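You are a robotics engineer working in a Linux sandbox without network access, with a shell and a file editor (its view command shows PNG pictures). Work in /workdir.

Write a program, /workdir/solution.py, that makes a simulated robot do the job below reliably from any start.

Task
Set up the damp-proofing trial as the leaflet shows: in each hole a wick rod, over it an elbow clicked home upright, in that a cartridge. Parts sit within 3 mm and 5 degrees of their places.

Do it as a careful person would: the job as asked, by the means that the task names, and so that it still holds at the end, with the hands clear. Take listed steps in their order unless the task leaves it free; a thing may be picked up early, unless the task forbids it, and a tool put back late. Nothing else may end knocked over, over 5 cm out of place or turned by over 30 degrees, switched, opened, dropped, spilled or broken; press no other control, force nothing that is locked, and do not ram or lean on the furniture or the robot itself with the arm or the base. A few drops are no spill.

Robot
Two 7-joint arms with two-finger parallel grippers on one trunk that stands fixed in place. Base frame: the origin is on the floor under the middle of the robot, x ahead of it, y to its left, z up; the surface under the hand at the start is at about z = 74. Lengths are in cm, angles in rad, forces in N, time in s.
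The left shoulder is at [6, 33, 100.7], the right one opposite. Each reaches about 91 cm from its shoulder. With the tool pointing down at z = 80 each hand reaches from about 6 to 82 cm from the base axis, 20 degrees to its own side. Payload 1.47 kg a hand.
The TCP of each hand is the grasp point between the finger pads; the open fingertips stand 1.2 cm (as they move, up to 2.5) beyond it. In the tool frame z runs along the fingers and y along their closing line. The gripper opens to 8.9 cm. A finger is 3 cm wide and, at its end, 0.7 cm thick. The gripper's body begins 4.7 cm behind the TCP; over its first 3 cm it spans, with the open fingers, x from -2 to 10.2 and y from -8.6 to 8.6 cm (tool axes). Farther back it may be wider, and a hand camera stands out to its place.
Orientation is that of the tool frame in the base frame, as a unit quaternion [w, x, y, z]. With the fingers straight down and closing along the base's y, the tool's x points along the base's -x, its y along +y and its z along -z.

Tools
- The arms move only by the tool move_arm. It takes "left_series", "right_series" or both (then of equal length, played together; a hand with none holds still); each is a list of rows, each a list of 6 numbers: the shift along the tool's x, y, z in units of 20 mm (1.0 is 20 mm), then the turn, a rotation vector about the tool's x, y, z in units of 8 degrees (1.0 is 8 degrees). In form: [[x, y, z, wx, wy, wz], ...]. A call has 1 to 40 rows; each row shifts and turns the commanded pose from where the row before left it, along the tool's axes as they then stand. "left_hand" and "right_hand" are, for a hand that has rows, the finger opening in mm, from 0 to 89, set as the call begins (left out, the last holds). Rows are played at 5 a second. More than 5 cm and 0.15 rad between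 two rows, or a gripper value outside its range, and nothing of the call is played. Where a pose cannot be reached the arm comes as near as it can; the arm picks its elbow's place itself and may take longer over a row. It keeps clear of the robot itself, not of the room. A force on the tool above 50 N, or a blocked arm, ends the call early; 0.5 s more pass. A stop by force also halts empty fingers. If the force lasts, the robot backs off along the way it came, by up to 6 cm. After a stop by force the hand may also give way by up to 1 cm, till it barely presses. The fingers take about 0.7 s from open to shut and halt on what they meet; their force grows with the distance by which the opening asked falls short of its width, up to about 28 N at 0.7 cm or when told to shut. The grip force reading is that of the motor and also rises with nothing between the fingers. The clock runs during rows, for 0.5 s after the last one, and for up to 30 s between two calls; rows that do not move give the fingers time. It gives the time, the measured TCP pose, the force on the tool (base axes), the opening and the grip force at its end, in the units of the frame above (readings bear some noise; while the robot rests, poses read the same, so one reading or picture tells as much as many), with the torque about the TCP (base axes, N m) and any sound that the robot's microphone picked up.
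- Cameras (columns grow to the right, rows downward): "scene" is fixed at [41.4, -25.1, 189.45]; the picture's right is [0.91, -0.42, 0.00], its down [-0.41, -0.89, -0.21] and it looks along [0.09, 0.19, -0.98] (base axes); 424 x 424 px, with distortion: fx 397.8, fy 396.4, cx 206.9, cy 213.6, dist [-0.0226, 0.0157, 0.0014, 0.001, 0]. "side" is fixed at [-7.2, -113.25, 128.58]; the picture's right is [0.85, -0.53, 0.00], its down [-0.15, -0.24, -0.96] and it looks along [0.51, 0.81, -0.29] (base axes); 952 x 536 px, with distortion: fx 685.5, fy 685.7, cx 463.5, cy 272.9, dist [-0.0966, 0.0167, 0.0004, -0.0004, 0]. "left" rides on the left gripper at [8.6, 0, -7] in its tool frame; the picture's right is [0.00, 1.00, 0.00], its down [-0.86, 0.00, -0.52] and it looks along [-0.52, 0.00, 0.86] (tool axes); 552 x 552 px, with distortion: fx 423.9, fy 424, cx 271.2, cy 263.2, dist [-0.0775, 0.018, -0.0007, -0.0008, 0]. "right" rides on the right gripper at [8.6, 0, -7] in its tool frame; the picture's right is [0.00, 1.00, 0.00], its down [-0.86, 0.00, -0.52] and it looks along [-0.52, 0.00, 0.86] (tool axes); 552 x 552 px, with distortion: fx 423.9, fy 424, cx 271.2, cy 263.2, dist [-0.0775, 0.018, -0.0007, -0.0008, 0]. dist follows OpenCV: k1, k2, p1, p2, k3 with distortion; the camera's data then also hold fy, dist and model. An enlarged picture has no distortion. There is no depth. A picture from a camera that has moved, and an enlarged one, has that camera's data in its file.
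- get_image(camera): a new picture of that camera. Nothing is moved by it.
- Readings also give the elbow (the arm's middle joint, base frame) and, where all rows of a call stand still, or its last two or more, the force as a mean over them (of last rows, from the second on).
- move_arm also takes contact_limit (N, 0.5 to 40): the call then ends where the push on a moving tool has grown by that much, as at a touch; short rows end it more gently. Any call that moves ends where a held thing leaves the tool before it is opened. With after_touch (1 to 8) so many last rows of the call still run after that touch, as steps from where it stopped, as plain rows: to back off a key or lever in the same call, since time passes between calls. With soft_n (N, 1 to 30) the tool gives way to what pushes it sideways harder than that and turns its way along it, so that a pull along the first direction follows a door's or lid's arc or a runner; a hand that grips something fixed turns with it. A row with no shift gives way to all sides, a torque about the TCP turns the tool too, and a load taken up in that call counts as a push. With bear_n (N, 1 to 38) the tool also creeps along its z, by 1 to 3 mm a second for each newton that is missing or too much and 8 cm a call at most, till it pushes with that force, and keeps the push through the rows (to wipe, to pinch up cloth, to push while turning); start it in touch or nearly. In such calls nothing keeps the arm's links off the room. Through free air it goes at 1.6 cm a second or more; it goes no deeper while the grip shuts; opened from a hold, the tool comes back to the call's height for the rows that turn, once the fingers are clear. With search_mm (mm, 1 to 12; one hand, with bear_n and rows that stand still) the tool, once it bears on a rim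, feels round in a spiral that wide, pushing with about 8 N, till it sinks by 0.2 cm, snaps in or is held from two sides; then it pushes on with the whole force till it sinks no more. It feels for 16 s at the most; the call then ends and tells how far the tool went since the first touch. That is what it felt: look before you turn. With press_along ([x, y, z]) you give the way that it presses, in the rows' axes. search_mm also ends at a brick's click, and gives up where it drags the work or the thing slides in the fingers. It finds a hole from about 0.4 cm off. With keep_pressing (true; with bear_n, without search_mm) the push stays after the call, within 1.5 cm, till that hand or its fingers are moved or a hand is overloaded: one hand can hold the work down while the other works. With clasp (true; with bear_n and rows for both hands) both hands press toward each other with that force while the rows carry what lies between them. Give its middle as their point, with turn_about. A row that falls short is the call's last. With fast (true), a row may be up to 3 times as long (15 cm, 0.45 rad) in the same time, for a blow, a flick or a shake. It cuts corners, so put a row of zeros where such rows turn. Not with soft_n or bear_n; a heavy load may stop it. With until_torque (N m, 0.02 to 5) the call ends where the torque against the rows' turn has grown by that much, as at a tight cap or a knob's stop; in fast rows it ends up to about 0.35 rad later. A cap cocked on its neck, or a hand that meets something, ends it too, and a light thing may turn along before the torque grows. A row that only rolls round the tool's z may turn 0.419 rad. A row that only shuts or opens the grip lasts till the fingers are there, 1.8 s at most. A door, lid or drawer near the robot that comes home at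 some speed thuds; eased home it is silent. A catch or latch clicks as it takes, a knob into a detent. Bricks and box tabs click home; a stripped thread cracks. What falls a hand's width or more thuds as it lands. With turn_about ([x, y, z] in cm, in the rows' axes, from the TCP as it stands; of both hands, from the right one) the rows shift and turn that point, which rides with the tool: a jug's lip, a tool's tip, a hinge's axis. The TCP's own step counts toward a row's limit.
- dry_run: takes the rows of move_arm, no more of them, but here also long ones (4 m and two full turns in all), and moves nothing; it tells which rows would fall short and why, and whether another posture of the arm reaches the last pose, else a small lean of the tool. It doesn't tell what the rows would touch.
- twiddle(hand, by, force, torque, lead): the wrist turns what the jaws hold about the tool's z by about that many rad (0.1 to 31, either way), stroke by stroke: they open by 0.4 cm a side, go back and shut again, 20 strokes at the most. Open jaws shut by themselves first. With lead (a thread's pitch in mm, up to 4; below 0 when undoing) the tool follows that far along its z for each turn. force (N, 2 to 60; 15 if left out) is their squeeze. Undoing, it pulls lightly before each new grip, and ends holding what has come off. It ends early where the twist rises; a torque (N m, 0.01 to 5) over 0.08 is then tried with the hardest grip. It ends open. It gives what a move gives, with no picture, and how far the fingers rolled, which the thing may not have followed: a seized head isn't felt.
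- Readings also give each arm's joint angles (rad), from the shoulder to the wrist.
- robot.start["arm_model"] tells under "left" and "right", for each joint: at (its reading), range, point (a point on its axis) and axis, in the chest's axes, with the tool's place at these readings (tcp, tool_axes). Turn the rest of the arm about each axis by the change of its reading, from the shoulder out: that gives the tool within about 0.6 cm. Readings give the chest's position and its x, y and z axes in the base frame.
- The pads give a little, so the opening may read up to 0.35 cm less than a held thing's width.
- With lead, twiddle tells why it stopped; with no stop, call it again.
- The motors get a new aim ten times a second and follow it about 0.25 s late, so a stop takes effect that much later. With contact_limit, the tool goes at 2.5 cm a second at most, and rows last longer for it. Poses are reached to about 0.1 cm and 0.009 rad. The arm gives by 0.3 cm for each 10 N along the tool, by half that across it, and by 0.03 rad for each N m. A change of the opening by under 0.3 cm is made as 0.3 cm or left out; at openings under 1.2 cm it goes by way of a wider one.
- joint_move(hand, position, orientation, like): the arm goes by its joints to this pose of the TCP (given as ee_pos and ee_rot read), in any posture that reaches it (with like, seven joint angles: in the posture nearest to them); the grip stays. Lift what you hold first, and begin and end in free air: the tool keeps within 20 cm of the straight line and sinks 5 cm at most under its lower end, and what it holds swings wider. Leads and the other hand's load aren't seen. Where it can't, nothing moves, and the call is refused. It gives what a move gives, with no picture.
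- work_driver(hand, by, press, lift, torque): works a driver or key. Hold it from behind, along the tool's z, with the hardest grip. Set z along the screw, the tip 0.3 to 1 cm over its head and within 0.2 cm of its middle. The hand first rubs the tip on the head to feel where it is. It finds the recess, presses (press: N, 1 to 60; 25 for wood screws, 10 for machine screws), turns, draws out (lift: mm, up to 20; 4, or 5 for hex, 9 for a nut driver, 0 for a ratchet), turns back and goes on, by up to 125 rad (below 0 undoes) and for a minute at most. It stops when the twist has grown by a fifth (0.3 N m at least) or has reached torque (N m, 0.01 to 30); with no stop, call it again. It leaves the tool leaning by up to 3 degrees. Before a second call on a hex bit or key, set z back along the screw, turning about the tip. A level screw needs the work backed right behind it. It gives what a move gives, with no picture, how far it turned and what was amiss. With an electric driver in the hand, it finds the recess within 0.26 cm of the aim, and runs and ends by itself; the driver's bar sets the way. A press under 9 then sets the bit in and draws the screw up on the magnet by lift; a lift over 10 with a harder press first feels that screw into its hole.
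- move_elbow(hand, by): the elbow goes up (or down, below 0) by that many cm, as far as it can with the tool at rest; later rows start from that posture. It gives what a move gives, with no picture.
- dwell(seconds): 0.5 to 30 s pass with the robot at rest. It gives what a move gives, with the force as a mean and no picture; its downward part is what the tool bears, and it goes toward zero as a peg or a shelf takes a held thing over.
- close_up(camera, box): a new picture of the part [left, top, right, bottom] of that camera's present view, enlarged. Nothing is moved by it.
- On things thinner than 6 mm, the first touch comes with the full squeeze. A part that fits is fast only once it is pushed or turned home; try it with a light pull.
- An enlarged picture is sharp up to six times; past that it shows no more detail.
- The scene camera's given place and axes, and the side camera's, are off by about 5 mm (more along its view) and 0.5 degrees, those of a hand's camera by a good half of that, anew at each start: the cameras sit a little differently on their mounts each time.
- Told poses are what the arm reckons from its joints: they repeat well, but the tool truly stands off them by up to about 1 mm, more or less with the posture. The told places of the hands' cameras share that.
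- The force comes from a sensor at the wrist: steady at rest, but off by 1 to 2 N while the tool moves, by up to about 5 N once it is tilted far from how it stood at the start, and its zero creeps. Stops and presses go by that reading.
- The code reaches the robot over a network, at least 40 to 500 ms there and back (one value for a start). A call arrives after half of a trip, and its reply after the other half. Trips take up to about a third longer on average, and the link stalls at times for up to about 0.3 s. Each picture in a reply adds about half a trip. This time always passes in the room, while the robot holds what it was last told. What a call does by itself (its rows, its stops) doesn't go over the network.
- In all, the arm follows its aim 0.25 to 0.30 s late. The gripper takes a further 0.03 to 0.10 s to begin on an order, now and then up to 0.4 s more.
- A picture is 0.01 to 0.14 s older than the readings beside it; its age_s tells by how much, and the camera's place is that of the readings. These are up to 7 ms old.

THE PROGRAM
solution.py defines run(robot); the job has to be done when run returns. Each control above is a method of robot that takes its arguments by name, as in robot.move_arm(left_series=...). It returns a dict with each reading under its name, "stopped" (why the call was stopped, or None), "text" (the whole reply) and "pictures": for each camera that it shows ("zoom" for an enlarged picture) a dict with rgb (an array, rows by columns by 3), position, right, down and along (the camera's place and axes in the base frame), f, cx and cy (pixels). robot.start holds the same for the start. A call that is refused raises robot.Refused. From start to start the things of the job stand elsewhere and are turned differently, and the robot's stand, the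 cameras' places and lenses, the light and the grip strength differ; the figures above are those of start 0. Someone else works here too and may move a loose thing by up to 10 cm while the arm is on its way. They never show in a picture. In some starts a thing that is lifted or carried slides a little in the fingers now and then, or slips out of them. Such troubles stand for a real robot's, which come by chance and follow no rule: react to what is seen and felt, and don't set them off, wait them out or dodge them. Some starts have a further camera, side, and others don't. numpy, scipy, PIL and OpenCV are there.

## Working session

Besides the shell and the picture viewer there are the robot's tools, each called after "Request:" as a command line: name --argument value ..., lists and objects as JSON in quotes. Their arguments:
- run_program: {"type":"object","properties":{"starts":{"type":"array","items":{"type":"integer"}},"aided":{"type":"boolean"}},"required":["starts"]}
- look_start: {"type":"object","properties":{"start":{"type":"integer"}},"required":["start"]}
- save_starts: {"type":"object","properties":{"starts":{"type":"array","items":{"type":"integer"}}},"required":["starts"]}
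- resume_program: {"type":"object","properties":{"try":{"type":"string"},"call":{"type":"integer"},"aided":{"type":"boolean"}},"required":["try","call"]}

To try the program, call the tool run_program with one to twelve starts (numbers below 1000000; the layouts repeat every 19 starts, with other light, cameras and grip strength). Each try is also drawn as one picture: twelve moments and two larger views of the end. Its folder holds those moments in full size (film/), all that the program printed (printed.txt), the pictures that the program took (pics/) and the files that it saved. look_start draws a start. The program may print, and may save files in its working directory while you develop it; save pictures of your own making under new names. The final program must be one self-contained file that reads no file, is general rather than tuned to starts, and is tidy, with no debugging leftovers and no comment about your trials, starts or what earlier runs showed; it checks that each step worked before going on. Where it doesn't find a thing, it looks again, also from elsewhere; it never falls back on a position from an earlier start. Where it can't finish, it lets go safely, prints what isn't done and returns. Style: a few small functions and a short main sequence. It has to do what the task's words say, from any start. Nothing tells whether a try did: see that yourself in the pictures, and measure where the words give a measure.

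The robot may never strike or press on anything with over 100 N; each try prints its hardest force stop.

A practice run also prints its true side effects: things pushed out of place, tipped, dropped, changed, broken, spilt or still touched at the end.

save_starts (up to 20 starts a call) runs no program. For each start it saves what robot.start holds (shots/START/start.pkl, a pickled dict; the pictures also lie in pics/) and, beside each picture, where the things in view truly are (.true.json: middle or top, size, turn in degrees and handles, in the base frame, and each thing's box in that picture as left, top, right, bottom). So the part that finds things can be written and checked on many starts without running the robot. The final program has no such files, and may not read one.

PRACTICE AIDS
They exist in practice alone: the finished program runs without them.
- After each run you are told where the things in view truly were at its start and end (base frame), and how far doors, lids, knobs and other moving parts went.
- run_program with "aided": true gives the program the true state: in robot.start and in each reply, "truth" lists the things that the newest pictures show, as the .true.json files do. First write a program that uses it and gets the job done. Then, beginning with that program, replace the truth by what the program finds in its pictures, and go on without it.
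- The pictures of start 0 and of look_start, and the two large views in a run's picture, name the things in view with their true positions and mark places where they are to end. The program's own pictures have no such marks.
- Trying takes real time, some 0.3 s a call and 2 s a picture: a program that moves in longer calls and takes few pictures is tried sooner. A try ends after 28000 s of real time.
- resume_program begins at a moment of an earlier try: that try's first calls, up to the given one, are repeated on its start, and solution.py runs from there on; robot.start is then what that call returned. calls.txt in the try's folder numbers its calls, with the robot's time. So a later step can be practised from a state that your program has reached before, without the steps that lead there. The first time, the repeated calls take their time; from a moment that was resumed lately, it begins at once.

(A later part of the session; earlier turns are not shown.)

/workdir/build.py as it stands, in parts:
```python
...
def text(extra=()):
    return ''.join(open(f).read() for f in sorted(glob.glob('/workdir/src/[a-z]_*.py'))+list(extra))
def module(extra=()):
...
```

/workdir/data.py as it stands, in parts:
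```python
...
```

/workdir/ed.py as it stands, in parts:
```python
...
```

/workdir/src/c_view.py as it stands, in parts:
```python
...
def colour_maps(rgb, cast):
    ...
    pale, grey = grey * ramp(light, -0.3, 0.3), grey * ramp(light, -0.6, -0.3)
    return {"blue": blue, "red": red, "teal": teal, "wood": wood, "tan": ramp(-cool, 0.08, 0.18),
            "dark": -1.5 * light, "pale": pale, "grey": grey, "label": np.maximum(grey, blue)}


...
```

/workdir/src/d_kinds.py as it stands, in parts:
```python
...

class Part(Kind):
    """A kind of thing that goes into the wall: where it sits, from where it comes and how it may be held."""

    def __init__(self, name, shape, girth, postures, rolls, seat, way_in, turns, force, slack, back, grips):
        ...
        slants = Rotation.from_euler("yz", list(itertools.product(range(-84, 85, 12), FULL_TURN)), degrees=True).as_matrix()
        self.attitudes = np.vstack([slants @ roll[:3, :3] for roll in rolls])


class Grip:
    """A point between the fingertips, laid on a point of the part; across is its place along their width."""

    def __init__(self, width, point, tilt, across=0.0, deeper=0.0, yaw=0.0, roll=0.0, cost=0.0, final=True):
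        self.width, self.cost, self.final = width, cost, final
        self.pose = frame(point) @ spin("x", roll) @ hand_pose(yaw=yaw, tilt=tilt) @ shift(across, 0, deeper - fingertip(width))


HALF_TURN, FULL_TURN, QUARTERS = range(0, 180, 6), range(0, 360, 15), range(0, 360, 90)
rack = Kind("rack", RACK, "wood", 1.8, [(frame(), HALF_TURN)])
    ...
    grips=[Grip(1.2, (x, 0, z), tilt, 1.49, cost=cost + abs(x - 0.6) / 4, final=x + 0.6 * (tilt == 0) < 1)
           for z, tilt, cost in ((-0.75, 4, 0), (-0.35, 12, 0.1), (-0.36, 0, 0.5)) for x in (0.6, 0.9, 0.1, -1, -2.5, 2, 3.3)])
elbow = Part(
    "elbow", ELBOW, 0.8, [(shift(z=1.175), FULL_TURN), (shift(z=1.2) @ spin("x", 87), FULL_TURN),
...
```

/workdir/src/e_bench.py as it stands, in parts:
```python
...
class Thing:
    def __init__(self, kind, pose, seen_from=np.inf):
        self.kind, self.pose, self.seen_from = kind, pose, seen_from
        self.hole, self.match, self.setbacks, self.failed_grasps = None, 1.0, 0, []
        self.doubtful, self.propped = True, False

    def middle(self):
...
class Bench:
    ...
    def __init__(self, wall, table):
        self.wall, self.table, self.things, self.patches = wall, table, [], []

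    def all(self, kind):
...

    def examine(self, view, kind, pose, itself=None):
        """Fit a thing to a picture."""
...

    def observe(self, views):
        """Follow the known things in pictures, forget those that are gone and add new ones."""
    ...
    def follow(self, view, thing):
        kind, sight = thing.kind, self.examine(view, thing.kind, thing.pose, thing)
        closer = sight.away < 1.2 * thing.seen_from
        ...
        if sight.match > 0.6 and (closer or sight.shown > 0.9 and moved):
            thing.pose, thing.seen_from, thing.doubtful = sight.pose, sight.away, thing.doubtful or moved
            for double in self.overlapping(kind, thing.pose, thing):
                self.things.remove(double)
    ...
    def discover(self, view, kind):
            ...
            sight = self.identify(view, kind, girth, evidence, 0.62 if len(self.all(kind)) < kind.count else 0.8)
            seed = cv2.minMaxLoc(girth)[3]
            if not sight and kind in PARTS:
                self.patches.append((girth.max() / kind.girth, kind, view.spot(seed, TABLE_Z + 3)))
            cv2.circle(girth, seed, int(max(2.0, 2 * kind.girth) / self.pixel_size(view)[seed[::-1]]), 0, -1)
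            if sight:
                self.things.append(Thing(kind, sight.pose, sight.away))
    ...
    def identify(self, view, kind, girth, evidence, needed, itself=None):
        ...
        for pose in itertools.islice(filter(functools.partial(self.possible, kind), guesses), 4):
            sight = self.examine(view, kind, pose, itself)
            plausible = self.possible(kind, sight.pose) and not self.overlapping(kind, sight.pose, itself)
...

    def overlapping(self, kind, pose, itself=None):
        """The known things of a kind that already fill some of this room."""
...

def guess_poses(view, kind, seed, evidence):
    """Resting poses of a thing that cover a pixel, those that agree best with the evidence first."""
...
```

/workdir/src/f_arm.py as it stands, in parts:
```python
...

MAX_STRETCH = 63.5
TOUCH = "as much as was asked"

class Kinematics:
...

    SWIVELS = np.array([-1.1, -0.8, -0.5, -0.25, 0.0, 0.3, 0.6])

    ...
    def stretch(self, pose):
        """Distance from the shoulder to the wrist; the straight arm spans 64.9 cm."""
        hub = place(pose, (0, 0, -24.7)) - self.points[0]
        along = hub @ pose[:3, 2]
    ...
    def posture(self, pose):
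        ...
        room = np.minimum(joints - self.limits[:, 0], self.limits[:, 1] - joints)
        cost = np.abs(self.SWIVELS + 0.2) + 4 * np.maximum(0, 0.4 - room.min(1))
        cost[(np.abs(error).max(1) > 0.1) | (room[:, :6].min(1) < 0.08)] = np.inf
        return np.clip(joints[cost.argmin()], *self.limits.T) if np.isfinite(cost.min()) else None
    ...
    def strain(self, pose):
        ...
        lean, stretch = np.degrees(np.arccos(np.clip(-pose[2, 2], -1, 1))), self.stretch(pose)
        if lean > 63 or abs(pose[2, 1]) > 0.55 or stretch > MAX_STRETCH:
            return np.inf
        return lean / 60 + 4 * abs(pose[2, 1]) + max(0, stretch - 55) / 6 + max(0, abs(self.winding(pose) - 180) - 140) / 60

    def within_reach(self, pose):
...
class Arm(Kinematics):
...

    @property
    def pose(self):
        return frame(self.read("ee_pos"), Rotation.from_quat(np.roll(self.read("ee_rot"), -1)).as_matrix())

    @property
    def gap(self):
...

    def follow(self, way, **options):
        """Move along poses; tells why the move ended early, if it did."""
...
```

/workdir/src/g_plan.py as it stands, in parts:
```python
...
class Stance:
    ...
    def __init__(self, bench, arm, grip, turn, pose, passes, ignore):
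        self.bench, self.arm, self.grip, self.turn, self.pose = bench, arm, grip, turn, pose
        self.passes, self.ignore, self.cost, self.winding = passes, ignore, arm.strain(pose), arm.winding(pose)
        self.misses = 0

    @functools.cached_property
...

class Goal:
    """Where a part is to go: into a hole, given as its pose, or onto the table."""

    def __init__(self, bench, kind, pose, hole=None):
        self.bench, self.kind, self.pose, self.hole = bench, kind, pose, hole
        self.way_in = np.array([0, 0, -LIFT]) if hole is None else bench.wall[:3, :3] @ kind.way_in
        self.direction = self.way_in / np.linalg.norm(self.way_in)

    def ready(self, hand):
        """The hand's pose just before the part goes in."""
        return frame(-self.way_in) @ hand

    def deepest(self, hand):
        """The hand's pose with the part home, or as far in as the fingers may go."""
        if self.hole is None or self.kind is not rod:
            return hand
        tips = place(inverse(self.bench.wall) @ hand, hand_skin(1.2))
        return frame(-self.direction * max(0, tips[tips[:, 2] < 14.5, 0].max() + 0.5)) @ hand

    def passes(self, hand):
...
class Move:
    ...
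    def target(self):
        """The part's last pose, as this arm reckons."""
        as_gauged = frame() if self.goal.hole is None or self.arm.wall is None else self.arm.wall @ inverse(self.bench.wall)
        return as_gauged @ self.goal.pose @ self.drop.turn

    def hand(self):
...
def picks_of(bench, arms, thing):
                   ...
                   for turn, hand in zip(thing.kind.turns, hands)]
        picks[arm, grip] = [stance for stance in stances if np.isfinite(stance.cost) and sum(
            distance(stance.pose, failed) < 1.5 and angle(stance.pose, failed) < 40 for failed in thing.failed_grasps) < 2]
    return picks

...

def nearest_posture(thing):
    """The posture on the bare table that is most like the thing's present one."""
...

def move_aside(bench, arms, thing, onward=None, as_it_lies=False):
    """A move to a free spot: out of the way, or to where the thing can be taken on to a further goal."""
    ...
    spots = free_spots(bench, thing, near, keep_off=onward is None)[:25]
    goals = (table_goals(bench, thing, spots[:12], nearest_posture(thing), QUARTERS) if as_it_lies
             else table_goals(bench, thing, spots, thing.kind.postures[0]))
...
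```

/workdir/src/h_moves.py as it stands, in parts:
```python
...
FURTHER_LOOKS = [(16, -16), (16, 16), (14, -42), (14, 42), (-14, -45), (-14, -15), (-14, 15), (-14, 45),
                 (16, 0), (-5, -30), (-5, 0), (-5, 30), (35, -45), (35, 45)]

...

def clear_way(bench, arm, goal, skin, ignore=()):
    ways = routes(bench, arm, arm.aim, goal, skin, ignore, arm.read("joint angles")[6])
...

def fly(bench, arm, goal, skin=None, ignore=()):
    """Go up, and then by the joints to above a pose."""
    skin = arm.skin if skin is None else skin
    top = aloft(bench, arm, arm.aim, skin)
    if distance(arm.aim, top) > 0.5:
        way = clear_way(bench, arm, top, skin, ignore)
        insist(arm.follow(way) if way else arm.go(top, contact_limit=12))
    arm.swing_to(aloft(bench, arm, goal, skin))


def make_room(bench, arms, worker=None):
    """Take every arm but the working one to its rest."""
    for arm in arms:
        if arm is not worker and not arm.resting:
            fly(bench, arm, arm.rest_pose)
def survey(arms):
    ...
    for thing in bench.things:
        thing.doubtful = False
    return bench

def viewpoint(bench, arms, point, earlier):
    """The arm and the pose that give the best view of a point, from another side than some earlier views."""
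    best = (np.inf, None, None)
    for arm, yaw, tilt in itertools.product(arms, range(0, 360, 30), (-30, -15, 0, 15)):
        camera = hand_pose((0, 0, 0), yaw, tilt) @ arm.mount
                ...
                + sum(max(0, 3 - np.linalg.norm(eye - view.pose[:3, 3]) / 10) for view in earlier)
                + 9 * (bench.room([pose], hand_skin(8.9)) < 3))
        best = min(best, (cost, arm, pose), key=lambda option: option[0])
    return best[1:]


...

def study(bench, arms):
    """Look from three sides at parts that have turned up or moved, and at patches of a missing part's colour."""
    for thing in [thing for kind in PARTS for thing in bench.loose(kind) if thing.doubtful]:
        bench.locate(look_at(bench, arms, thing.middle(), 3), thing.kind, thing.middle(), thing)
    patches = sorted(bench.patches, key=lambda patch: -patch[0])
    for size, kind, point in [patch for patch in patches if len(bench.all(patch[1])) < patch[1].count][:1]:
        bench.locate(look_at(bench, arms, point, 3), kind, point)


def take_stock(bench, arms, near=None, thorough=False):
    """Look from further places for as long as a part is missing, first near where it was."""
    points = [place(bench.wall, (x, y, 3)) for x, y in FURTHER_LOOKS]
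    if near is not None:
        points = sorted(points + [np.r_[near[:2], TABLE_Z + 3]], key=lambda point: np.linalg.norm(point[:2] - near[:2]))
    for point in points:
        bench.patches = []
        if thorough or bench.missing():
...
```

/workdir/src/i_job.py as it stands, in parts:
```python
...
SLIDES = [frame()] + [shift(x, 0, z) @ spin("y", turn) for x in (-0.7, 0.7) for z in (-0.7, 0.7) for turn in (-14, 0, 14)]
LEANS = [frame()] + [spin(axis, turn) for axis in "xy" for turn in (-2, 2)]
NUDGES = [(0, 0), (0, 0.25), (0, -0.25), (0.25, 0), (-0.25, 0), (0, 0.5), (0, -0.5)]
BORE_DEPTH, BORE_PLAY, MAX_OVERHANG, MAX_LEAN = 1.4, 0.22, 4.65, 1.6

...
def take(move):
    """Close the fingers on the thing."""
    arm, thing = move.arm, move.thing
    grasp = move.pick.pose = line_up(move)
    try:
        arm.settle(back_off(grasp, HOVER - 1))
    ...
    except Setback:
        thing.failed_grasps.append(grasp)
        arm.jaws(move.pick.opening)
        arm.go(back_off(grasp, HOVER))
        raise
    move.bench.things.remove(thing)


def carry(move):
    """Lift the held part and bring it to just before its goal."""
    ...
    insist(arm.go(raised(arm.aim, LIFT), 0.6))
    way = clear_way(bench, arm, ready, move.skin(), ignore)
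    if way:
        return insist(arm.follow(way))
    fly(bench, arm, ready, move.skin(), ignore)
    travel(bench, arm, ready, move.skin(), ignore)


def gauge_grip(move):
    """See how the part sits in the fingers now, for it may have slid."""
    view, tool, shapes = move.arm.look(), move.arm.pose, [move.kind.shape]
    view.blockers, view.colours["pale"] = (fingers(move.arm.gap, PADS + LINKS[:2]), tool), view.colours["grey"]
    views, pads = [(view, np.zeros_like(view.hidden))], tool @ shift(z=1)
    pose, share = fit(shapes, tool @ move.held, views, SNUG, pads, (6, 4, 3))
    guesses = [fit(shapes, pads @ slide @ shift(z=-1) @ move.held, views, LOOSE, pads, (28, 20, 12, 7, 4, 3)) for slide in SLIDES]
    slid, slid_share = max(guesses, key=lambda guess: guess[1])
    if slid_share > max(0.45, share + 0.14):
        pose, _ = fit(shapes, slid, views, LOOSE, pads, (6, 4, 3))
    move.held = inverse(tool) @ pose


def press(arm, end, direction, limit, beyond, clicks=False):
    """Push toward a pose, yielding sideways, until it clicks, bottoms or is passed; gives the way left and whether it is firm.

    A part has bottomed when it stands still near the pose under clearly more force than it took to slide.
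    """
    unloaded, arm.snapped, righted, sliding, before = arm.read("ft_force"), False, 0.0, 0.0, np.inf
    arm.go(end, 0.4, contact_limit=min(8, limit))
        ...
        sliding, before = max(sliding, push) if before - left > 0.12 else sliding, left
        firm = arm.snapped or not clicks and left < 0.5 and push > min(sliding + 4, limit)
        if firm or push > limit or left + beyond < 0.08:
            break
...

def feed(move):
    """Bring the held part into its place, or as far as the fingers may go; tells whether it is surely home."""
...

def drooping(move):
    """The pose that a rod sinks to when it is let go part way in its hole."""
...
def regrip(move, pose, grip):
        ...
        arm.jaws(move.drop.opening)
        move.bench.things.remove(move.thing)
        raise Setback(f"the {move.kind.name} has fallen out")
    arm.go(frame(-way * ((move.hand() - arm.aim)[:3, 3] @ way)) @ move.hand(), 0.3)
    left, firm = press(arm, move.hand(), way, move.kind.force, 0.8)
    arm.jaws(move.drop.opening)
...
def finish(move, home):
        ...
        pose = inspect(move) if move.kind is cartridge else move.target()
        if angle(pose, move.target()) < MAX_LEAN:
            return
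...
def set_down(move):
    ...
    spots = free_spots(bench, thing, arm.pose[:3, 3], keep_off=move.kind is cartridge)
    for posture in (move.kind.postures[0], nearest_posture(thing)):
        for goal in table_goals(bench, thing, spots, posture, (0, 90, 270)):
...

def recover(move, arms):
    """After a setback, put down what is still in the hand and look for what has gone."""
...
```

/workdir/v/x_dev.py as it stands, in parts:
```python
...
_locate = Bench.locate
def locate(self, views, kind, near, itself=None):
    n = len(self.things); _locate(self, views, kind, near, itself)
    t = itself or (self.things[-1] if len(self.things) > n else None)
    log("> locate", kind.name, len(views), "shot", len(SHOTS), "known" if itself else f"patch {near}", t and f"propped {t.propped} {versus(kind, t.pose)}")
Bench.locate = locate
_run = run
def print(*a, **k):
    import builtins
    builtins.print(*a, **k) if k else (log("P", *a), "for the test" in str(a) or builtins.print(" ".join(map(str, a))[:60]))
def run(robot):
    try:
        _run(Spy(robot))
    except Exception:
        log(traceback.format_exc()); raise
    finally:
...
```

```bash
cd /workdir; cat > /tmp/e1.py <<'E'
import sys; sys.path.insert(0,'/workdir')
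from ed import sub, block
D,Bn,A,P,M,J,V=[f'/workdir/src/{n}.py' for n in('d_kinds','e_bench','f_arm','g_plan','h_moves','i_job','c_view')]

# ---- kinds
sub(D,'''           for z, tilt, cost in ((-0.75, 4, 0), (-0.35, 12, 0.1), (-0.36, 0, 0.5)) for x in (0.6, 0.9, 0.1, -1, -2.5, 2, 3.3)])''',
'''           for z, tilt, cost in ((-0.75, 4, 0), (-0.35, 12, 0.1), (-0.36, 0, 0.5))
           for x in (0.6, 0.9, 0.1, -1, -2.5, -3.9, -4.6, 2, 3.3, 7)])''')
sub(D,'''

class Part(Kind):''','''
    def nearest_posture(self, pose):
        """The posture on the bare table that is most like a pose."""
        if self is cartridge:
            return self.postures[int(pose[2, 2] < 0.7)]
        return max(self.postures, key=lambda posture: posture[2, :3] @ pose[2, :3])

    def levelled(self, pose):
        """The pose on the bare table that is most like a pose."""
        posture = self.nearest_posture(pose)
        level = spin("z", heading(pose[:3, :3] @ posture[0, :3])) @ posture
        return frame((place(pose, self.middle) - place(level, self.middle)) * (1, 1, 0)) @ level


class Part(Kind):''')

# ---- colours
sub(V,'''    return {"blue": blue, "red": red, "teal": teal, "wood": wood, "tan": ramp(-cool, 0.08, 0.18),
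''','''    return {"blue": blue, "red": red, "teal": teal, "wood": wood, "tan": ramp(-cool, 0.08, 0.18),
''')

# ---- bench
sub(Bn,'''        self.hole, self.match, self.setbacks, self.failed_grasps = None, 1.0, 0, []
        self.doubtful, self.propped = True, False
''','''        self.hole, self.match, self.setbacks, self.doubtful, self.propped = None, 1.0, 0, True, False
''')
sub(Bn,'''        self.wall, self.table, self.things, self.patches = wall, table, [], []
''','''        self.wall, self.table, self.things, self.patches, self.failures = wall, table, [], [], []
''')
block(Bn,'    def examine(','    def observe(','''    def examine(self, views, kind, pose, itself=None, freedom=ON_TABLE):
        """Fit a thing to pictures."""
        masked = [(view, self.hiding(view, kind, pose, itself)) for view in views]
        shown = max(view.read(~hidden, view.project(place(pose, kind.skin))[None]).mean() for view, hidden in masked)
        if shown < 0.2:
            return Sight(pose, 0.0, 0.0, shown, np.inf)
        if kind is cartridge and freedom is ON_TABLE and pose[2, 2] > 0.99:
            freedom = (*freedom[:5], 0.01)
            if not (itself and itself.propped and pose is itself.pose):
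                pose = raised(pose, TABLE_Z + RACK_FLOOR * self.carries(rack, pose[:3, 3]) - pose[2, 3])
        reaches = (16,) * (freedom is ANY_WAY) + (10, 6, 4, 3, 3)
        pose, share = fit([kind.shape], pose, masked, freedom, frame(place(pose, kind.middle)), reaches)
        filled = filling(masked, kind, pose)
        away = np.linalg.norm(place(pose, kind.middle) - views[0].pose[:3, 3]) / shown ** 2
        return Sight(pose, min(share * (1.5 if kind.colour == "wood" else 1), filled), filled, shown, away)

''')
sub(Bn,'''self.examine(view, thing.kind, thing.pose, thing)''','''self.examine([view], thing.kind, thing.pose, thing)''')
sub(Bn,'''self.examine(view, kind, pose, itself)''','''self.examine([view], kind, pose, itself)''')
sub(Bn,'''            thing.pose, thing.seen_from, thing.doubtful = sight.pose, sight.away, thing.doubtful or moved
''','''            thing.pose, thing.seen_from, thing.doubtful = sight.pose, sight.away, thing.doubtful or moved
''')
sub(Bn,'''            seed = cv2.minMaxLoc(girth)[3]
            if not sight and kind in PARTS:
                self.patches.append((girth.max() / kind.girth, kind, view.spot(seed, TABLE_Z + 3)))
''','''            seed = cv2.minMaxLoc(girth)[3]
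            spot = view.spot(seed, TABLE_Z + 3)
            if not sight and kind in PARTS and self.inland(spot) > 0.5:
                self.patches.append((girth.max() / kind.girth, kind, spot))
''')
block(Bn,'    def locate(','    def overlapping(','''    def locate(self, views, kind, near, itself=None):
        """Find a part near a point from several views, however it may lie; forget one that is not there."""
        def best_of(poses, freedom):
            return max([self.examine(views, kind, pose, itself, freedom) for pose in poses], key=lambda sight: sight.match)

        known = [itself.pose] if itself else []
        guesses = known + carve_poses(views, [self.unexplained(view, kind, itself)[0] for view in views], kind, near)
        if not guesses:
            return
        free, thing = best_of(guesses, ANY_WAY), itself or Thing(kind, None)
        resting = best_of(known * (not thing.propped) + [kind.levelled(free.pose)], ON_TABLE)
        propped = resting.match < free.match - 0.07
        pose, match = (grounded(kind, free.pose), free.match) if propped else resting[:2]
        if match > 0.6 and not self.overlapping(kind, pose, itself):
            thing.pose, thing.seen_from, thing.doubtful, thing.propped = pose, 36.0, False, propped
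            self.things += [thing] * (itself is None)
        elif itself and match < 0.45 and free.shown > 0.5:
            self.things.remove(itself)

''')
sub(Bn,'''def guess_poses(view''','''def filling(views, kind, pose):
    """How well a thing's outline is filled with its colours; the views come with their hidden pixels."""
    areas = [(view.colours, view.cover(kind.shape[:1], pose) & ~hidden) for view, hidden in views]

    def inside(name):
        return np.concatenate([colours[name][area] for colours, area in areas] + [[0]])

    if kind.colour == "wood":
        return np.mean(np.maximum(inside("wood"), inside("pale")) - inside("teal"))
    return min(inside(kind.colour).mean(), 1.5 * inside("grey").mean() if kind is cartridge else 1)


def grounded(kind, pose):
    """The pose, set onto the table if it nearly touches that."""
    above = min(place(pose, solid.corners)[:, 2].min() for solid in kind.shape) - TABLE_Z
    return raised(pose, -above) if above < 0.55 else pose


def guess_poses(view''')

# ---- arms
sub(A,'''np.array([-1.1, -0.8, -0.5, -0.25, 0.0, 0.3, 0.6])''','''np.array([-0.8, -0.5, -0.25, 0.0, 0.3, 0.6])''')
sub(A,'''        cost = np.abs(self.SWIVELS + 0.2) + 4 * np.maximum(0, 0.4 - room.min(1))
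''','''        cost = np.abs(self.SWIVELS + 0.2) + np.maximum(0, 0.4 - room) @ (4, 4, 4, 4, 4, 4, 1.2)
''')
sub(A,'''        if lean > 63 or abs(pose[2, 1]) > 0.55 or stretch > MAX_STRETCH:
            return np.inf
        return lean / 60 + 4 * abs(pose[2, 1]) + max(0, stretch - 55) / 6 + max(0, abs(self.winding(pose) - 180) - 140) / 60
''','''        from_trunk = place(pose, WRIST)[0] - self.points[0, 0]
        if lean > 63 or abs(pose[2, 1]) > 0.55 or stretch > MAX_STRETCH or from_trunk < 15:
            return np.inf
        return (lean / 60 + 4 * abs(pose[2, 1]) + max(0, stretch - 55, 20 - from_trunk) / 6
                + max(0, abs(self.winding(pose) - 180) - 140) / 60)
''')
sub(A,'''place(pose, (0, 0, -24.7)) - self.points[0]''','''place(pose, WRIST) - self.points[0]''')
sub(A,'''MAX_STRETCH = 63.5
''','''WRIST, MAX_STRETCH = (0, 0, -24.7), 63.5
''')
sub(A,'''    def follow(self, way, **options):''','''    @property
    def contorted(self):
        return abs(self.read("joint angles")[2]) > 1.2

    def follow(self, way, **options):''')

# ---- planning
sub(P,'''        self.passes, self.ignore, self.cost, self.winding = passes, ignore, arm.strain(pose), arm.winding(pose)
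        self.misses = 0
''','''        self.passes, self.ignore, self.winding, self.misses = passes, ignore, arm.winding(pose), 0
        failures = sum(other.arm is arm and distance(other.pose, pose) < 1.5 and angle(other.pose, pose) < 40
                       for other in bench.failures)
        self.cost = arm.strain(pose) + (0.3 * failures if failures < 2 else np.inf)
''')
sub(P,'''        picks[arm, grip] = [stance for stance in stances if np.isfinite(stance.cost) and sum(
            distance(stance.pose, failed) < 1.5 and angle(stance.pose, failed) < 40 for failed in thing.failed_grasps) < 2]
''','''        picks[arm, grip] = [stance for stance in stances if np.isfinite(stance.cost)]
''')
block(P,'class Goal:','    def ready(','''class Goal:
    """Where a part is to go: to a pose on the table, or into a hole of the wall."""

    def __init__(self, bench, kind, pose=None, hole=None):
        self.bench, self.kind, self.table_pose, self.hole = bench, kind, pose, hole

    @property
    def pose(self):
        return self.table_pose if self.hole is None else self.bench.wall @ HOLES[self.hole] @ self.kind.seat

    @property
    def way_in(self):
        return np.array([0, 0, -LIFT]) if self.hole is None else self.bench.wall[:3, :3] @ self.kind.way_in

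    @property
    def direction(self):
        return self.way_in / np.linalg.norm(self.way_in)

''')
sub(P,'''        """The part's last pose, as this arm reckons."""
        as_gauged = frame() if self.goal.hole is None or self.arm.wall is None else self.arm.wall @ inverse(self.bench.wall)
        return as_gauged @ self.goal.pose @ self.drop.turn
''','''        """The part's last pose."""
        return self.goal.pose @ self.drop.turn
''')
block(P,'def nearest_posture(','def move_aside(','')
sub(P,'nearest_posture(thing), QUARTERS','thing.kind.nearest_posture(home), QUARTERS')

# ---- moves
sub(M,'''(16, 0), (-5, -30), (-5, 0), (-5, 30), (35, -45), (35, 45)]''','''(16, 0), (-5, -30), (-5, 0), (-5, 30), (28, -45), (28, 45)]''')
sub(M,'''def clear_way(''','''def drawn_back(bench, pose):
    """The pose, brought so far from the leaflet that no swing by the joints can reach that."""
    return frame(-bench.wall[:3, 0] * max(0, place(inverse(bench.wall), pose[:3, 3])[0] - 4)) @ pose


def clear_way(''')
block(M,'def fly(','def make_room(','''def fly(bench, arm, goal, skin=None, ignore=()):
    """Go up, and then by the joints to above a pose."""
    skin = arm.skin if skin is None else skin
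    top, end = aloft(bench, arm, arm.aim, skin), aloft(bench, arm, goal, skin)
    start = drawn_back(bench, top)
    if distance(arm.aim, start) > 0.5:
        way = clear_way(bench, arm, start, skin, ignore)
        insist(arm.follow(way) if way else arm.follow(between(arm.aim, top) + between(top, start), contact_limit=12))
    arm.swing_to(drawn_back(bench, end))
    if distance(arm.aim, end) > 0.5:
        travel(bench, arm, end, skin, ignore)


''')
sub(M,'''        thing.doubtful = False
    return bench''','''        thing.doubtful = thing.seen_from > 100
    return bench''')
sub(M,'''                + 9 * (bench.room([pose], hand_skin(8.9)) < 3))''','''                + distance(pose, drawn_back(bench, pose)) / 20 + 9 * (bench.room([pose], hand_skin(8.9)) < 3))''')
block(M,'def study(','def take_stock(','''def study(bench, arms):
    """Look from three sides at parts that have turned up or moved, and at a patch of a missing part's colour."""
    def find(kind, point, thing=None):
        views = look_at(bench, arms, point, 3)
        if len(views) > 1:
            bench.locate(views, kind, point, thing)

    for thing in [thing for kind in PARTS for thing in bench.loose(kind) if thing.doubtful]:
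        thing.doubtful = False
        find(thing.kind, thing.middle(), thing)
    patches = [patch for patch in bench.patches if len(bench.all(patch[1])) < patch[1].count]
    if patches:
        find(*max(patches, key=lambda patch: patch[0])[1:])


''')

# ---- job
sub(J,'''LEANS = [''','''SWIVELS = [spin("y", turn) for turn in (-90, -72, -56, -42, -28, 28, 42, 56, 72, 90)]
LEANS = [''')
sub(J,'''    arm, thing = move.arm, move.thing
    grasp = move.pick.pose = line_up(move)
''','''    arm, grasp = move.arm, line_up(move)
    move.pick.pose = grasp
''')
sub(J,'''        thing.failed_grasps.append(grasp)
''','')
sub(J,'''    move.bench.things.remove(thing)


def carry''','''    move.bench.things.remove(move.thing)


def carry''')
sub(J,'''    way = clear_way(bench, arm, ready, move.skin(), ignore)
    if way:
        return insist(arm.follow(way))
    fly(bench, arm, ready, move.skin(), ignore)
    travel(bench, arm, ready, move.skin(), ignore)
''','''    way = not arm.contorted and clear_way(bench, arm, ready, move.skin(), ignore)
    insist(way and arm.follow(way))
    if not way or arm.contorted:
        fly(bench, arm, ready, move.skin(), ignore)
        travel(bench, arm, ready, move.skin(), ignore)
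''')
block(J,'def gauge_grip(','def press(','''def gauge_grip(move):
    """See how the part sits in the fingers now, for it may have slid; tells whether it was made out."""
    view, tool, shapes = move.arm.look(), move.arm.pose, [move.kind.shape]
    view.blockers, view.colours["pale"] = (fingers(move.arm.gap, PADS + LINKS[:2]), tool), view.colours["grey"]
    views, pads = [(view, np.zeros_like(view.hidden))], tool @ shift(z=1)
    pose, share = fit(shapes, tool @ move.held, views, SNUG, pads, (6, 4, 3))
    for slides in (SLIDES, SWIVELS):
        starts = [pads @ slide @ shift(z=-1) @ move.held for slide in slides]
        guesses = [fit(shapes, start, views, LOOSE, pads, (28, 20, 12, 7, 4, 3)) for start in starts]
        slid, slid_share = max(guesses, key=lambda guess: guess[1])
        if slid_share > max(0.45, share + 0.14):
            pose, share = fit(shapes, slid, views, LOOSE, pads, (6, 4, 3))
        if share > 0.2:
            move.held = inverse(tool) @ pose
            return True
    return False


''')
sub(J,'''        firm = arm.snapped or not clicks and left < 0.5 and push > min(sliding + 4, limit)
''','''        firm = arm.snapped or not clicks and (left < 0.22 and push > sliding + 4 or left < 0.5 and push > limit)
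''')
block(J,'def feed(','def drooping(','''def cramped(move, hand):
    """Whether the hand lacks the room to come to this pose."""
    return move.bench.room(move.goal.passes(hand), hand_skin(move.grip.width), move.drop.ignore) < 0.15


def lay_down(move):
    """Lower the held part until it rests on the table."""
    gauge_grip(move)
    hand = move.hand()
    if cramped(move, hand) or angle(hand, move.drop.pose) > 40:
        hand = move.drop.pose
    move.arm.settle(move.goal.ready(hand))
    press(move.arm, hand, move.goal.direction, 3, 0.6)


def feed(move):
    """Bring the held part into its hole, or as far as the fingers may go; tells whether it is surely home."""
    bench, arm, goal, kind = move.bench, move.arm, move.goal, move.kind
    across = np.array([bench.wall[:3, 1], np.cross(goal.direction, bench.wall[:3, 1])])
    for nudge in NUDGES:
        seen, hand = gauge_grip(move), frame(nudge @ across) @ move.hand()
        askew = angle(hand, move.drop.pose) > 25 or distance(hand, goal.deepest(hand)) > MAX_OVERHANG
        insist((not seen or askew or cramped(move, hand)) and f"the {kind.name} has slid too far in the fingers")
        arm.settle(goal.ready(hand))
        left, home = press(arm, goal.deepest(hand), goal.direction, kind.force, 0.35 * (kind is not rod), kind is elbow)
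        insist(not move.in_hand() and f"the {kind.name} has left the fingers")
        if left < kind.slack:
            return home and kind is not rod
        insist(arm.go(goal.ready(hand), 1.0))
    raise Setback(f"the {kind.name} does not go in")


def deliver(move):
    """Carry the held part to its goal and let go of it; tells whether it is surely home."""
    carry(move)
    home, thing = lay_down(move) if move.goal.hole is None else feed(move), move.thing
    thing.pose, thing.hole, thing.seen_from, thing.propped = move.target(), move.goal.hole, np.inf, False
    move.bench.things.append(thing)
    move.arm.jaws(move.drop.opening)
    return home


''')
sub(J,'''        if angle(pose, move.target()) < MAX_LEAN:''','''        if angle(pose, move.target()) < MAX_LEAN and (pose - move.target())[2, 3] < MAX_RISE:''')
sub(J,'''BORE_DEPTH, BORE_PLAY, MAX_OVERHANG, MAX_LEAN = 1.4, 0.22, 4.65, 1.6''','''BORE_DEPTH, BORE_PLAY, MAX_OVERHANG, MAX_LEAN, MAX_RISE = 1.4, 0.22, 4.65, 1.6, 0.2''')
sub(J,'''nearest_posture(thing)):''','''move.kind.nearest_posture(thing.pose)):''')
block(J,'def recover(','def run(','''def release(arm):
    """Lower what the hand holds until it rests on something, and let go of it."""
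    arm.go(raised(arm.aim, -30), contact_limit=3)
    arm.jaws(min(8.9, arm.gap + 2))


def recover(move, arms):
    """After a setback, put down what is still in the hand and look for what has gone."""
    def holding():
        return move.thing not in move.bench.things and move.in_hand()

    move.thing.setbacks += 1
    move.bench.failures.append(move.drop if holding() else move.pick)
    for _ in range(4):
        try:
            holding() and set_down(move)
        except Setback:
            move.bench.failures += [move.drop] * 2
    if holding():
        release(move.arm)
    take_stock(move.bench, arms, move.arm.pose[:3, 3])


def prepare(bench, arms, move):
    """Clear the way for a move, and take the wall to stand where the moving arm reckons it does."""
    for arm in sorted(arms, key=lambda arm: arm is move.arm):
        if move.goal.hole is not None and arm.wall is None:
            gauge_wall(bench, arms, arm)
    if move.arm.wall is not None:
        bench.wall = move.arm.wall
    make_room(bench, arms, move.arm)


def fill(bench, arms, kind, hole):
    """Get a part of a kind into a hole."""
    goal, searches, bench.failures = Goal(bench, kind, hole=hole), 0, []
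    for _ in range(24):
        move = next(filter(None, moves_toward(bench, arms, goal, next((arm for arm in arms if not arm.resting), None))), None)
        if move is None:
            searches, bench.failures = searches + 1, []
            insist(searches > 3 and f"no {kind.name} can be taken")
            take_stock(bench, arms, thorough=True)
            continue
        try:
            prepare(bench, arms, move)
            take(move)
            home = deliver(move)
            if move.goal is goal:
                return finish(move, home)
        except Setback as setback:
            if move.thing in bench.things and move.thing.hole is not None:
                raise
            print("Setback:", setback)
            recover(move, arms)
    raise Setback("too many setbacks")


def let_go(bench, arms):
    """Put down whatever is still held, and take the hands away."""
    for arm in arms:
        if arm.gap > 0.5 and arm.read("finger_force") > 8:
            release(arm)
    with contextlib.suppress(Setback):
        make_room(bench, arms)


''')
E
python3 /tmp/e1.py && python3 build.py v/x_dev.py && python3 -c "import solution" && rm -f log.txt; cat t11.py t14.py
```

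```text
import data, build, cv2, numpy as np, dbg, mont, pickle, sys, time
S=build.module(); np.set_printoptions(precision=2,suppress=True,linewidth=200)
NAMES={'wick rod':'wick rod','feed elbow':'elbow','fluid cartridge':'cartridge','wick rest':'wick rest','cartridge block':'rack'}
def centre(t): return S.place(t.pose,(2.3,0,1.35)) if t.kind is S.elbow else t.middle()
def compare(bench,truth):
    out=[]; used=set(); worst={}
    for t in truth:
        c=[x for x in bench.things if x.kind.name==NAMES.get(t['name'])]
        x=min(c,key=lambda x:np.linalg.norm(centre(x)-t['centre']),default=None)
        if x is None or np.linalg.norm(centre(x)-t['centre'])>2.5: out.append(f"MISS {t['name']} {t['centre']}"); continue
        used.add(id(x)); d=np.linalg.norm(centre(x)-t['centre']); a=0
        if x.kind in (S.rod,S.elbow):
            m=360 if x.kind is S.elbow else 180; a=abs((S.heading(x.pose[:3,0])-t['yaw']-90+m/2)%m-m/2)
        w=worst.setdefault(x.kind.name,[0,0]); w[0]=max(w[0],round(float(d),2)); w[1]=max(w[1],round(a,1))
    out+=[f'EXTRA {x.kind.name} {centre(x)} z{x.pose[2,:3]}' for x in bench.things if id(x) not in used]
    return worst,out
def calibrate(E,cast):
    p=dict(E[0]['pic']); p['rgb']=np.max([e['pic']['rgb'] for e in E[:3]],0)
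    mount=S.inverse(dbg.toolpose(S,E[0]))@S.camera_pose(E[0]['pic']); v=S.View(p,mount,cast); v.hidden[480:]=True
    P,q=S.fit([S.fingers(E[0]['gap'],S.PADS)],np.eye(4),[(v,v.hidden)],(.2,.2,.4,.17,.17,.17),pivot=mount,reaches=(24,14,8,5,3,3))
    return S.inverse(mount)@S.inverse(P)@mount
if __name__=='__main__':
  R=data.runs()
  for s in [int(a) for a in sys.argv[1:]] or R:
    L=data.load(R[s]); t0=time.time()
    for h in ('left','right'):
        E=[e for e in L if e['hand']==h]; cast=S.colour_cast([e['pic'] for e in E[:2]]); fix=calibrate(E,cast)
        for e in E:
            e['v']=v=S.View(e['pic'],S.camera_pose(e['pic'])@fix,cast); v.hidden=v.cover(S.fingers(e['gap'],S.PADS+S.LINKS[:2]),dbg.toolpose(S,e),4)
    V=[e['v'] for e in L if e['tag']=='survey']; wall=S.find_wall(V); bench=S.Bench(wall,S.find_table(V)); ims=[]
    bench.observe(V)
    for e in L:
        if e['tag']!='survey': bench.observe([e['v']])
        if len(sys.argv)==2: ims.append(dbg.draw(S,e['v'],[(t.kind.shape,t.pose) for t in bench.things]))
    truth={(t['name'],tuple(t['centre'])):t for e in L for t in e['truth']}.values()
    w,o=compare(bench,truth); tb=S.place(S.inverse(wall),np.c_[bench.table[:,0],bench.table[:,0,0]*0])
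    print(s,wall[:2,3],round(S.heading(wall[:3,0]),2),tb.min(0)[:2].round(),tb.max(0)[:2].round(),w,round(time.time()-t0,1)); [print('    ',x) for x in o]
    if ims: mont.mont(ims,4,'v/a.png',.8)
import build, pickle, numpy as np, time, sys, truth, walls, glob, json, data
S=build.module(); np.set_printoptions(precision=1,suppress=True,linewidth=200)
def thing(t):
    n=t['name']; c=np.array(t['centre'])
    if n=='wick rod': return S.Thing(S.rod,S.frame(c)@S.spin('z',t['yaw']+90))
    if n=='feed elbow': return S.Thing(S.elbow,S.frame(c)@S.spin('z',t['yaw']+90)@S.shift(-2.3,0,-1.325))
    if n=='fluid cartridge' and t['tilt']<5: return S.Thing(S.cartridge,S.frame(c-(0,0,7.2)))
    if n=='fluid cartridge': return S.Thing(S.cartridge,S.frame(c)@S.spin('z',180)@S.ALONG_X@S.shift(z=-7.25))
def make(s):
    x,y=walls.W[s]; wall=S.shift(x,y,74)
    b=S.Bench(wall,np.float32([[[x-27,y-65]],[[x+48,y-65]],[[x+48,y+65]],[[x-27,y+65]]]))
    b.things=[t for t in map(thing,truth.things(s)) if t]
    R=b.all(S.rod); P=R[0].pose.copy(); P[:3,3]=np.mean([r.pose[:3,3] for r in R],0)-(0,0,2)
    b.things+=[S.Thing(S.rest,P),S.Thing(S.rack,S.shift(x-6.875,y-36,74))]
    class Rb: start=pickle.load(open(f'shots/{s}/start.pkl','rb'))
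    return b,[S.Arm(Rb,n) for n in ('left','right')]
def desc(m):
    def tl(P): return f"y{S.wrapped(S.heading(P[:3,1])-90):.0f}t{-np.degrees(np.arcsin(P[2,0])):.0f}"
    n=m.arm.whole_turns(m.pick.pose,m.drop.pose)
    return f"{m.arm.name[0].upper()}{m.thing.kind.name[0]}{m.goal.hole if m.goal.hole is not None else m.goal.pose[:2,3].round().astype(int).tolist()}"+(f"[{tl(m.pick.pose)}>{tl(m.drop.pose)}]" if m.thing.kind is S.cartridge or not m.pick.grip.final else '')+('@' if n else '')+(f"s{max(m.arm.stretch(m.drop.pose),m.arm.stretch(m.pick.pose)):.0f}" if max(m.arm.stretch(m.drop.pose),m.arm.stretch(m.pick.pose))>60 else '')
if __name__=='__main__':
  for s in [int(a) for a in sys.argv[1:]] or range(19):
    b,arms=make(s); t0=time.time(); out=[]; fav=None
    for kind in (S.rod,S.elbow,S.cartridge):
        for hole in (4,3,2,1,0):
            for _ in range(8):
                m=next(filter(None,S.moves_toward(b,arms,S.Goal(b,kind,b.wall@S.HOLES[hole]@kind.seat,hole),fav)),None)
                if m is None: out.append(f'FAIL-{kind.name}{hole}'); break
                out.append(desc(m)); m.thing.pose=m.goal.pose; m.thing.hole=m.goal.hole; fav=m.arm
                if m.goal.hole is not None: break
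    print(s,f'{time.time()-t0:.0f}s',len(out),' '.join(out),flush=True)
```

```bash
cd /workdir; cat > /tmp/e2.py <<'E'
import sys; sys.path.insert(0,'/workdir')
from ed import sub, block
D,Bn,A,P,M,J,V=[f'/workdir/src/{n}.py' for n in('d_kinds','e_bench','f_arm','g_plan','h_moves','i_job','c_view')]
block(D,'\n    def nearest_posture(','\n\nclass Part(Kind):','')
sub(D,'''for roll in rolls])
''','''for roll in rolls])

    def nearest_posture(self, pose):
        """The posture on the bare table that is most like a pose."""
        return max(self.postures, key=lambda posture: max((posture @ turn)[2, :3] @ pose[2, :3] for turn in self.turns))

    def levelled(self, pose):
        """The pose on the bare table that is most like a pose."""
        posture = self.nearest_posture(pose)
        level = spin("z", heading(pose[:3, :3] @ posture[0, :3])) @ posture
        return frame((place(pose, self.middle) - place(level, self.middle)) * (1, 1, 0)) @ level
''')
sub(M,'''    best = (np.inf, None, None)
''','''    options = []
''')
sub(M,'''        best = min(best, (cost, arm, pose), key=lambda option: option[0])
    return best[1:]
''','''        options.append((cost, arm, pose))
    return min(options, key=lambda option: option[0])[1:]
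''')
sub(J,'''    for _ in range(4):
        try:
            holding() and set_down(move)
        except Setback:
            move.bench.failures += [move.drop] * 2
''','''    for _ in range(4):
        try:
            if holding():
                set_down(move)
        except Setback:
            move.bench.failures += [move.drop] * 2
''')
E
python3 /tmp/e2.py; sed -i 's/S.Goal(b,kind,b.wall@S.HOLES\[hole\]@kind.seat,hole)/S.Goal(b,kind,hole=hole)/' t14.py
cat > t38.py <<'E'
from shots import *
import sys,time,types
ims=[]
for r,i in (('021_start17',43),('020_start9',48),('021_start1',216),('021_start8',97)):
    e=load(r)[i]; m=e['move']; k=K[m['kind']]; v=view(e)
    mv=types.SimpleNamespace(arm=types.SimpleNamespace(look=lambda:v,pose=e['pose'],gap=e['gap']),kind=k,held=m['held'])
    t0=time.time(); ok=S.gauge_grip(mv); D=mv.held@S.inverse(m['held'])
    print(r,ok,f'{time.time()-t0:.1f}s',np.degrees(S.turn_between(m['held'],mv.held)),S.place(mv.held,k.middle)-S.place(m['held'],k.middle))
    ims.append(dbg.draw(S,v,[(k.shape,e['pose']@mv.held)],1))
cv2.imwrite('v/o.png',cv2.resize(np.hstack(ims),None,fx=.7,fy=.7))
E
python3 t38.py; python3 t31.py 2>&1 | tail -8 ; python3 t38.py >/dev/null
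```

```text
021_start17 True 1.2s [  0.   -72.64   0.  ] [ 0.83 -0.   -5.41]
020_start9 False 1.8s [0. 0. 0.] [0. 0. 0.]
021_start1 True 0.9s [ 0.05 13.08  0.32] [ 0.13 -0.02  0.55]
021_start8 True 0.8s [0.07 0.96 0.01] [0.18 0.   1.94]
0 3 0.5s False [ 0.17  0.01 -0.01] [ 1.  0. -0.] [-0.  1.  0.] [ 0. -0.  1.]
1 2 0.3s True [-0.12 -0.11  0.02] [-0.97 -0.13  0.2 ] [ 0.14 -0.99  0.03] [0.2  0.06 0.98]
6 2 0.3s True [0.1  0.01 0.  ] [-0.99 -0.01  0.16] [ 0.01 -1.    0.  ] [0.16 0.   0.99]
8 3 0.4s True [ 0.04  0.07 -0.  ] [ 0.99  0.03 -0.15] [-0.03  1.   -0.05] [0.14 0.05 0.99]
3 2 1.2s True [ 0.09 -0.1  -0.06] [ 0.62  0.79 -0.07] [ 0.   -0.09 -1.  ] [-0.79  0.61 -0.05]
17 2 1.2s True [ 0.42 -1.34  1.33] [-0.01  0.28  0.96] [-0.34  0.9  -0.26] [-0.94 -0.33  0.09]
```

View /workdir/v/o.png

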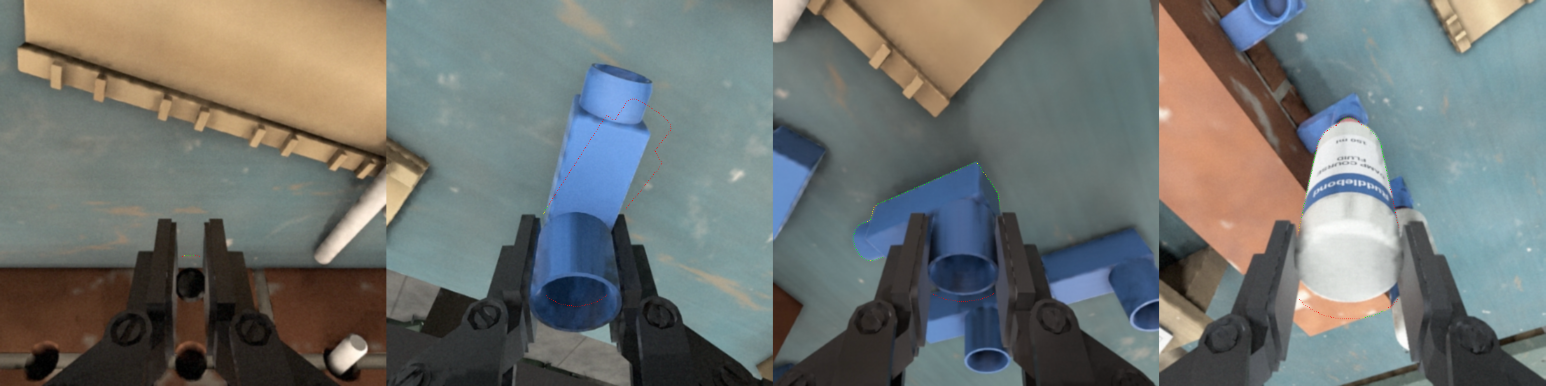

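```bash
cd /workdir; cat > /tmp/e3.py <<'E'
import sys; sys.path.insert(0,'/workdir')
from ed import sub, block
J='/workdir/src/i_job.py'
sub(J,'''SWIVELS = [spin("y", turn) for turn in (-90, -72, -56, -42, -28, 28, 42, 56, 72, 90)]
''','')
block(J,'    for slides in (SLIDES','def press(','''    guesses = [fit(shapes, pads @ slide @ shift(z=-1) @ move.held, views, LOOSE, pads, (28, 20, 12, 7, 4, 3)) for slide in SLIDES]
    slid, slid_share = max(guesses, key=lambda guess: guess[1])
    if slid_share > max(0.45, share + 0.14):
        pose, share = fit(shapes, slid, views, LOOSE, pads, (6, 4, 3))
    if share > 0.2:
        move.held = inverse(tool) @ pose
    return share > 0.2


''')
E
python3 /tmp/e3.py
(timeout 560 python3 t11.py > /tmp/t11.txt 2>&1 &) ; timeout 560 python3 t14.py 0 3 4 6 8 11 13 17 | cut -c1-330; cat /tmp/t11.txt | cut -c1-200
```

```text
0 6s 19 Rc[61, -45][y60t0>y30t0] Lc[75, 37][y135t-15>y-180t-15] Lw4 Lw3 Lw2 Lw1 Rw0 Le[51, 31][y-12t0>y-30t0]@ Le4 Le3 Le2 Le1 Le[43, 25][y96t0>y120t0] Re0s61 Lc4[y-180t-15>y165t-15] Rc3[y-180t-15>y-135t-15] Rc2[y45t0>y90t0] Rc1[y75t0>y120t0] Rc0[y75t0>y105t0]
3 4s 19 Rc[57, -35][y105t0>y75t0] Rc[69, -35][y105t0>y75t0] Rc[79, -21][y-135t-15>y-165t-15]s60 Lw4@ Lw3 Lw2 Lw1 Lw0 Le4 Le3 Le2@ Le1@ Le[45, 23][y-76t45>y-90t45] Le0 Lc4[y120t-33>y-180t-33] Rc3[y-180t-33>y-135t-33] Rc2[y-105t-15>y-135t-15] Rc1[y75t0>y120t0] Rc0[y75t0>y105t0]
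4 4s 20 Rc[68, -44][y75t0>y45t0] Rc[84, -26][y-165t-33>y-180t-33] Lc[80, 42][y135t-33>y165t-33] Lw4 Lw3 Lw2 Lw1 Rw0 Le[54, 30][y-143t0>y-180t0] Le4 Le3 Le2 Le1 Le[50, -8][y-158t0>y-150t0] Re0 Lc4[y-165t-33>y-180t-33] Rc3[y-180t-33>y-135t-33] Rc2[y165t-15>y-150t-15] Rc1[y-150t-15>y-105t-15] Rc0[y-180t-33>y-165t-33]
6 4s 17 Rc[43, -45][y120t0>y75t0] Lw4 Rw3 Rw2 Rw1 Rw0 Le4@ Le3@ Le2@ Le[37, -5][y70t0>y60t0] Le1 Le0@ Rc4[y-165t-15>y-120t-15] Rc3[y90t0>y135t0] Rc2[y60t0>y105t0] Rc1[y30t0>y75t0] Rc0[y75t0>y105t0]
8 3s 17 Lc[68, 32][y15t0>y60t0] Lw4 Lw3 Lw2 Lw1 Rw0 Le[46, 24][y41t0>y30t0] Le4 Re3 Le2 Le1 Re0s62 Rc4[y-180t-15>y-135t-15] Lc3[y105t0>y75t0] Rc2[y105t0>y165t0] Rc1[y30t0>y75t0] Rc0[y75t0>y105t0]
11 4s 17 Rc[40, -54][y75t0>y30t0] Rc[64, -44][y135t0>y90t0] Rw4 Rw3 Rw2 Rw1 Rw0 Re4 Le3 Le2@ Le1@ Le0@ Rc4[y60t0>y105t0] Rc3[y105t0>y-180t0] Rc2[y45t0>y105t0] Rc1[y75t0>y120t0] Rc0[y105t0>y150t0]
13 4s 19 Rc[50, -35][y-180t0>y135t0] Lc[64, 53][y30t0>y90t0] Lw4@ Lw3 Lw2 Lw1 Lw0 Le[32, 25][y-55t0>y-90t0] Le4 Le3 Le2@ Le1@ Le[28, 21][y-92t45>y-90t45] Le0 Lc4[y75t0>y60t0] Rc3[y-150t-15>y-105t-15] Rc2[y105t0>y150t0] Rc1[y-45t0>y0t0] Rc0[y120t0>y150t0]
17 3s 17 Rc[69, -42][y105t0>y75t0] Rc[79, -26][y-135t-15>y-165t-15] Lw4 Lw3 Lw2 Rw1 Rw0 Le4 Le3 Le2@ Le1@ Le0@s61 Rc4[y-180t-33>y-135t-33] Rc3[y-180t-15>y-135t-15] Rc2[y135t-15>y-180t-15] Rc1[y75t0>y120t0] Rc0[y-180t-15>y-165t-15]
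```

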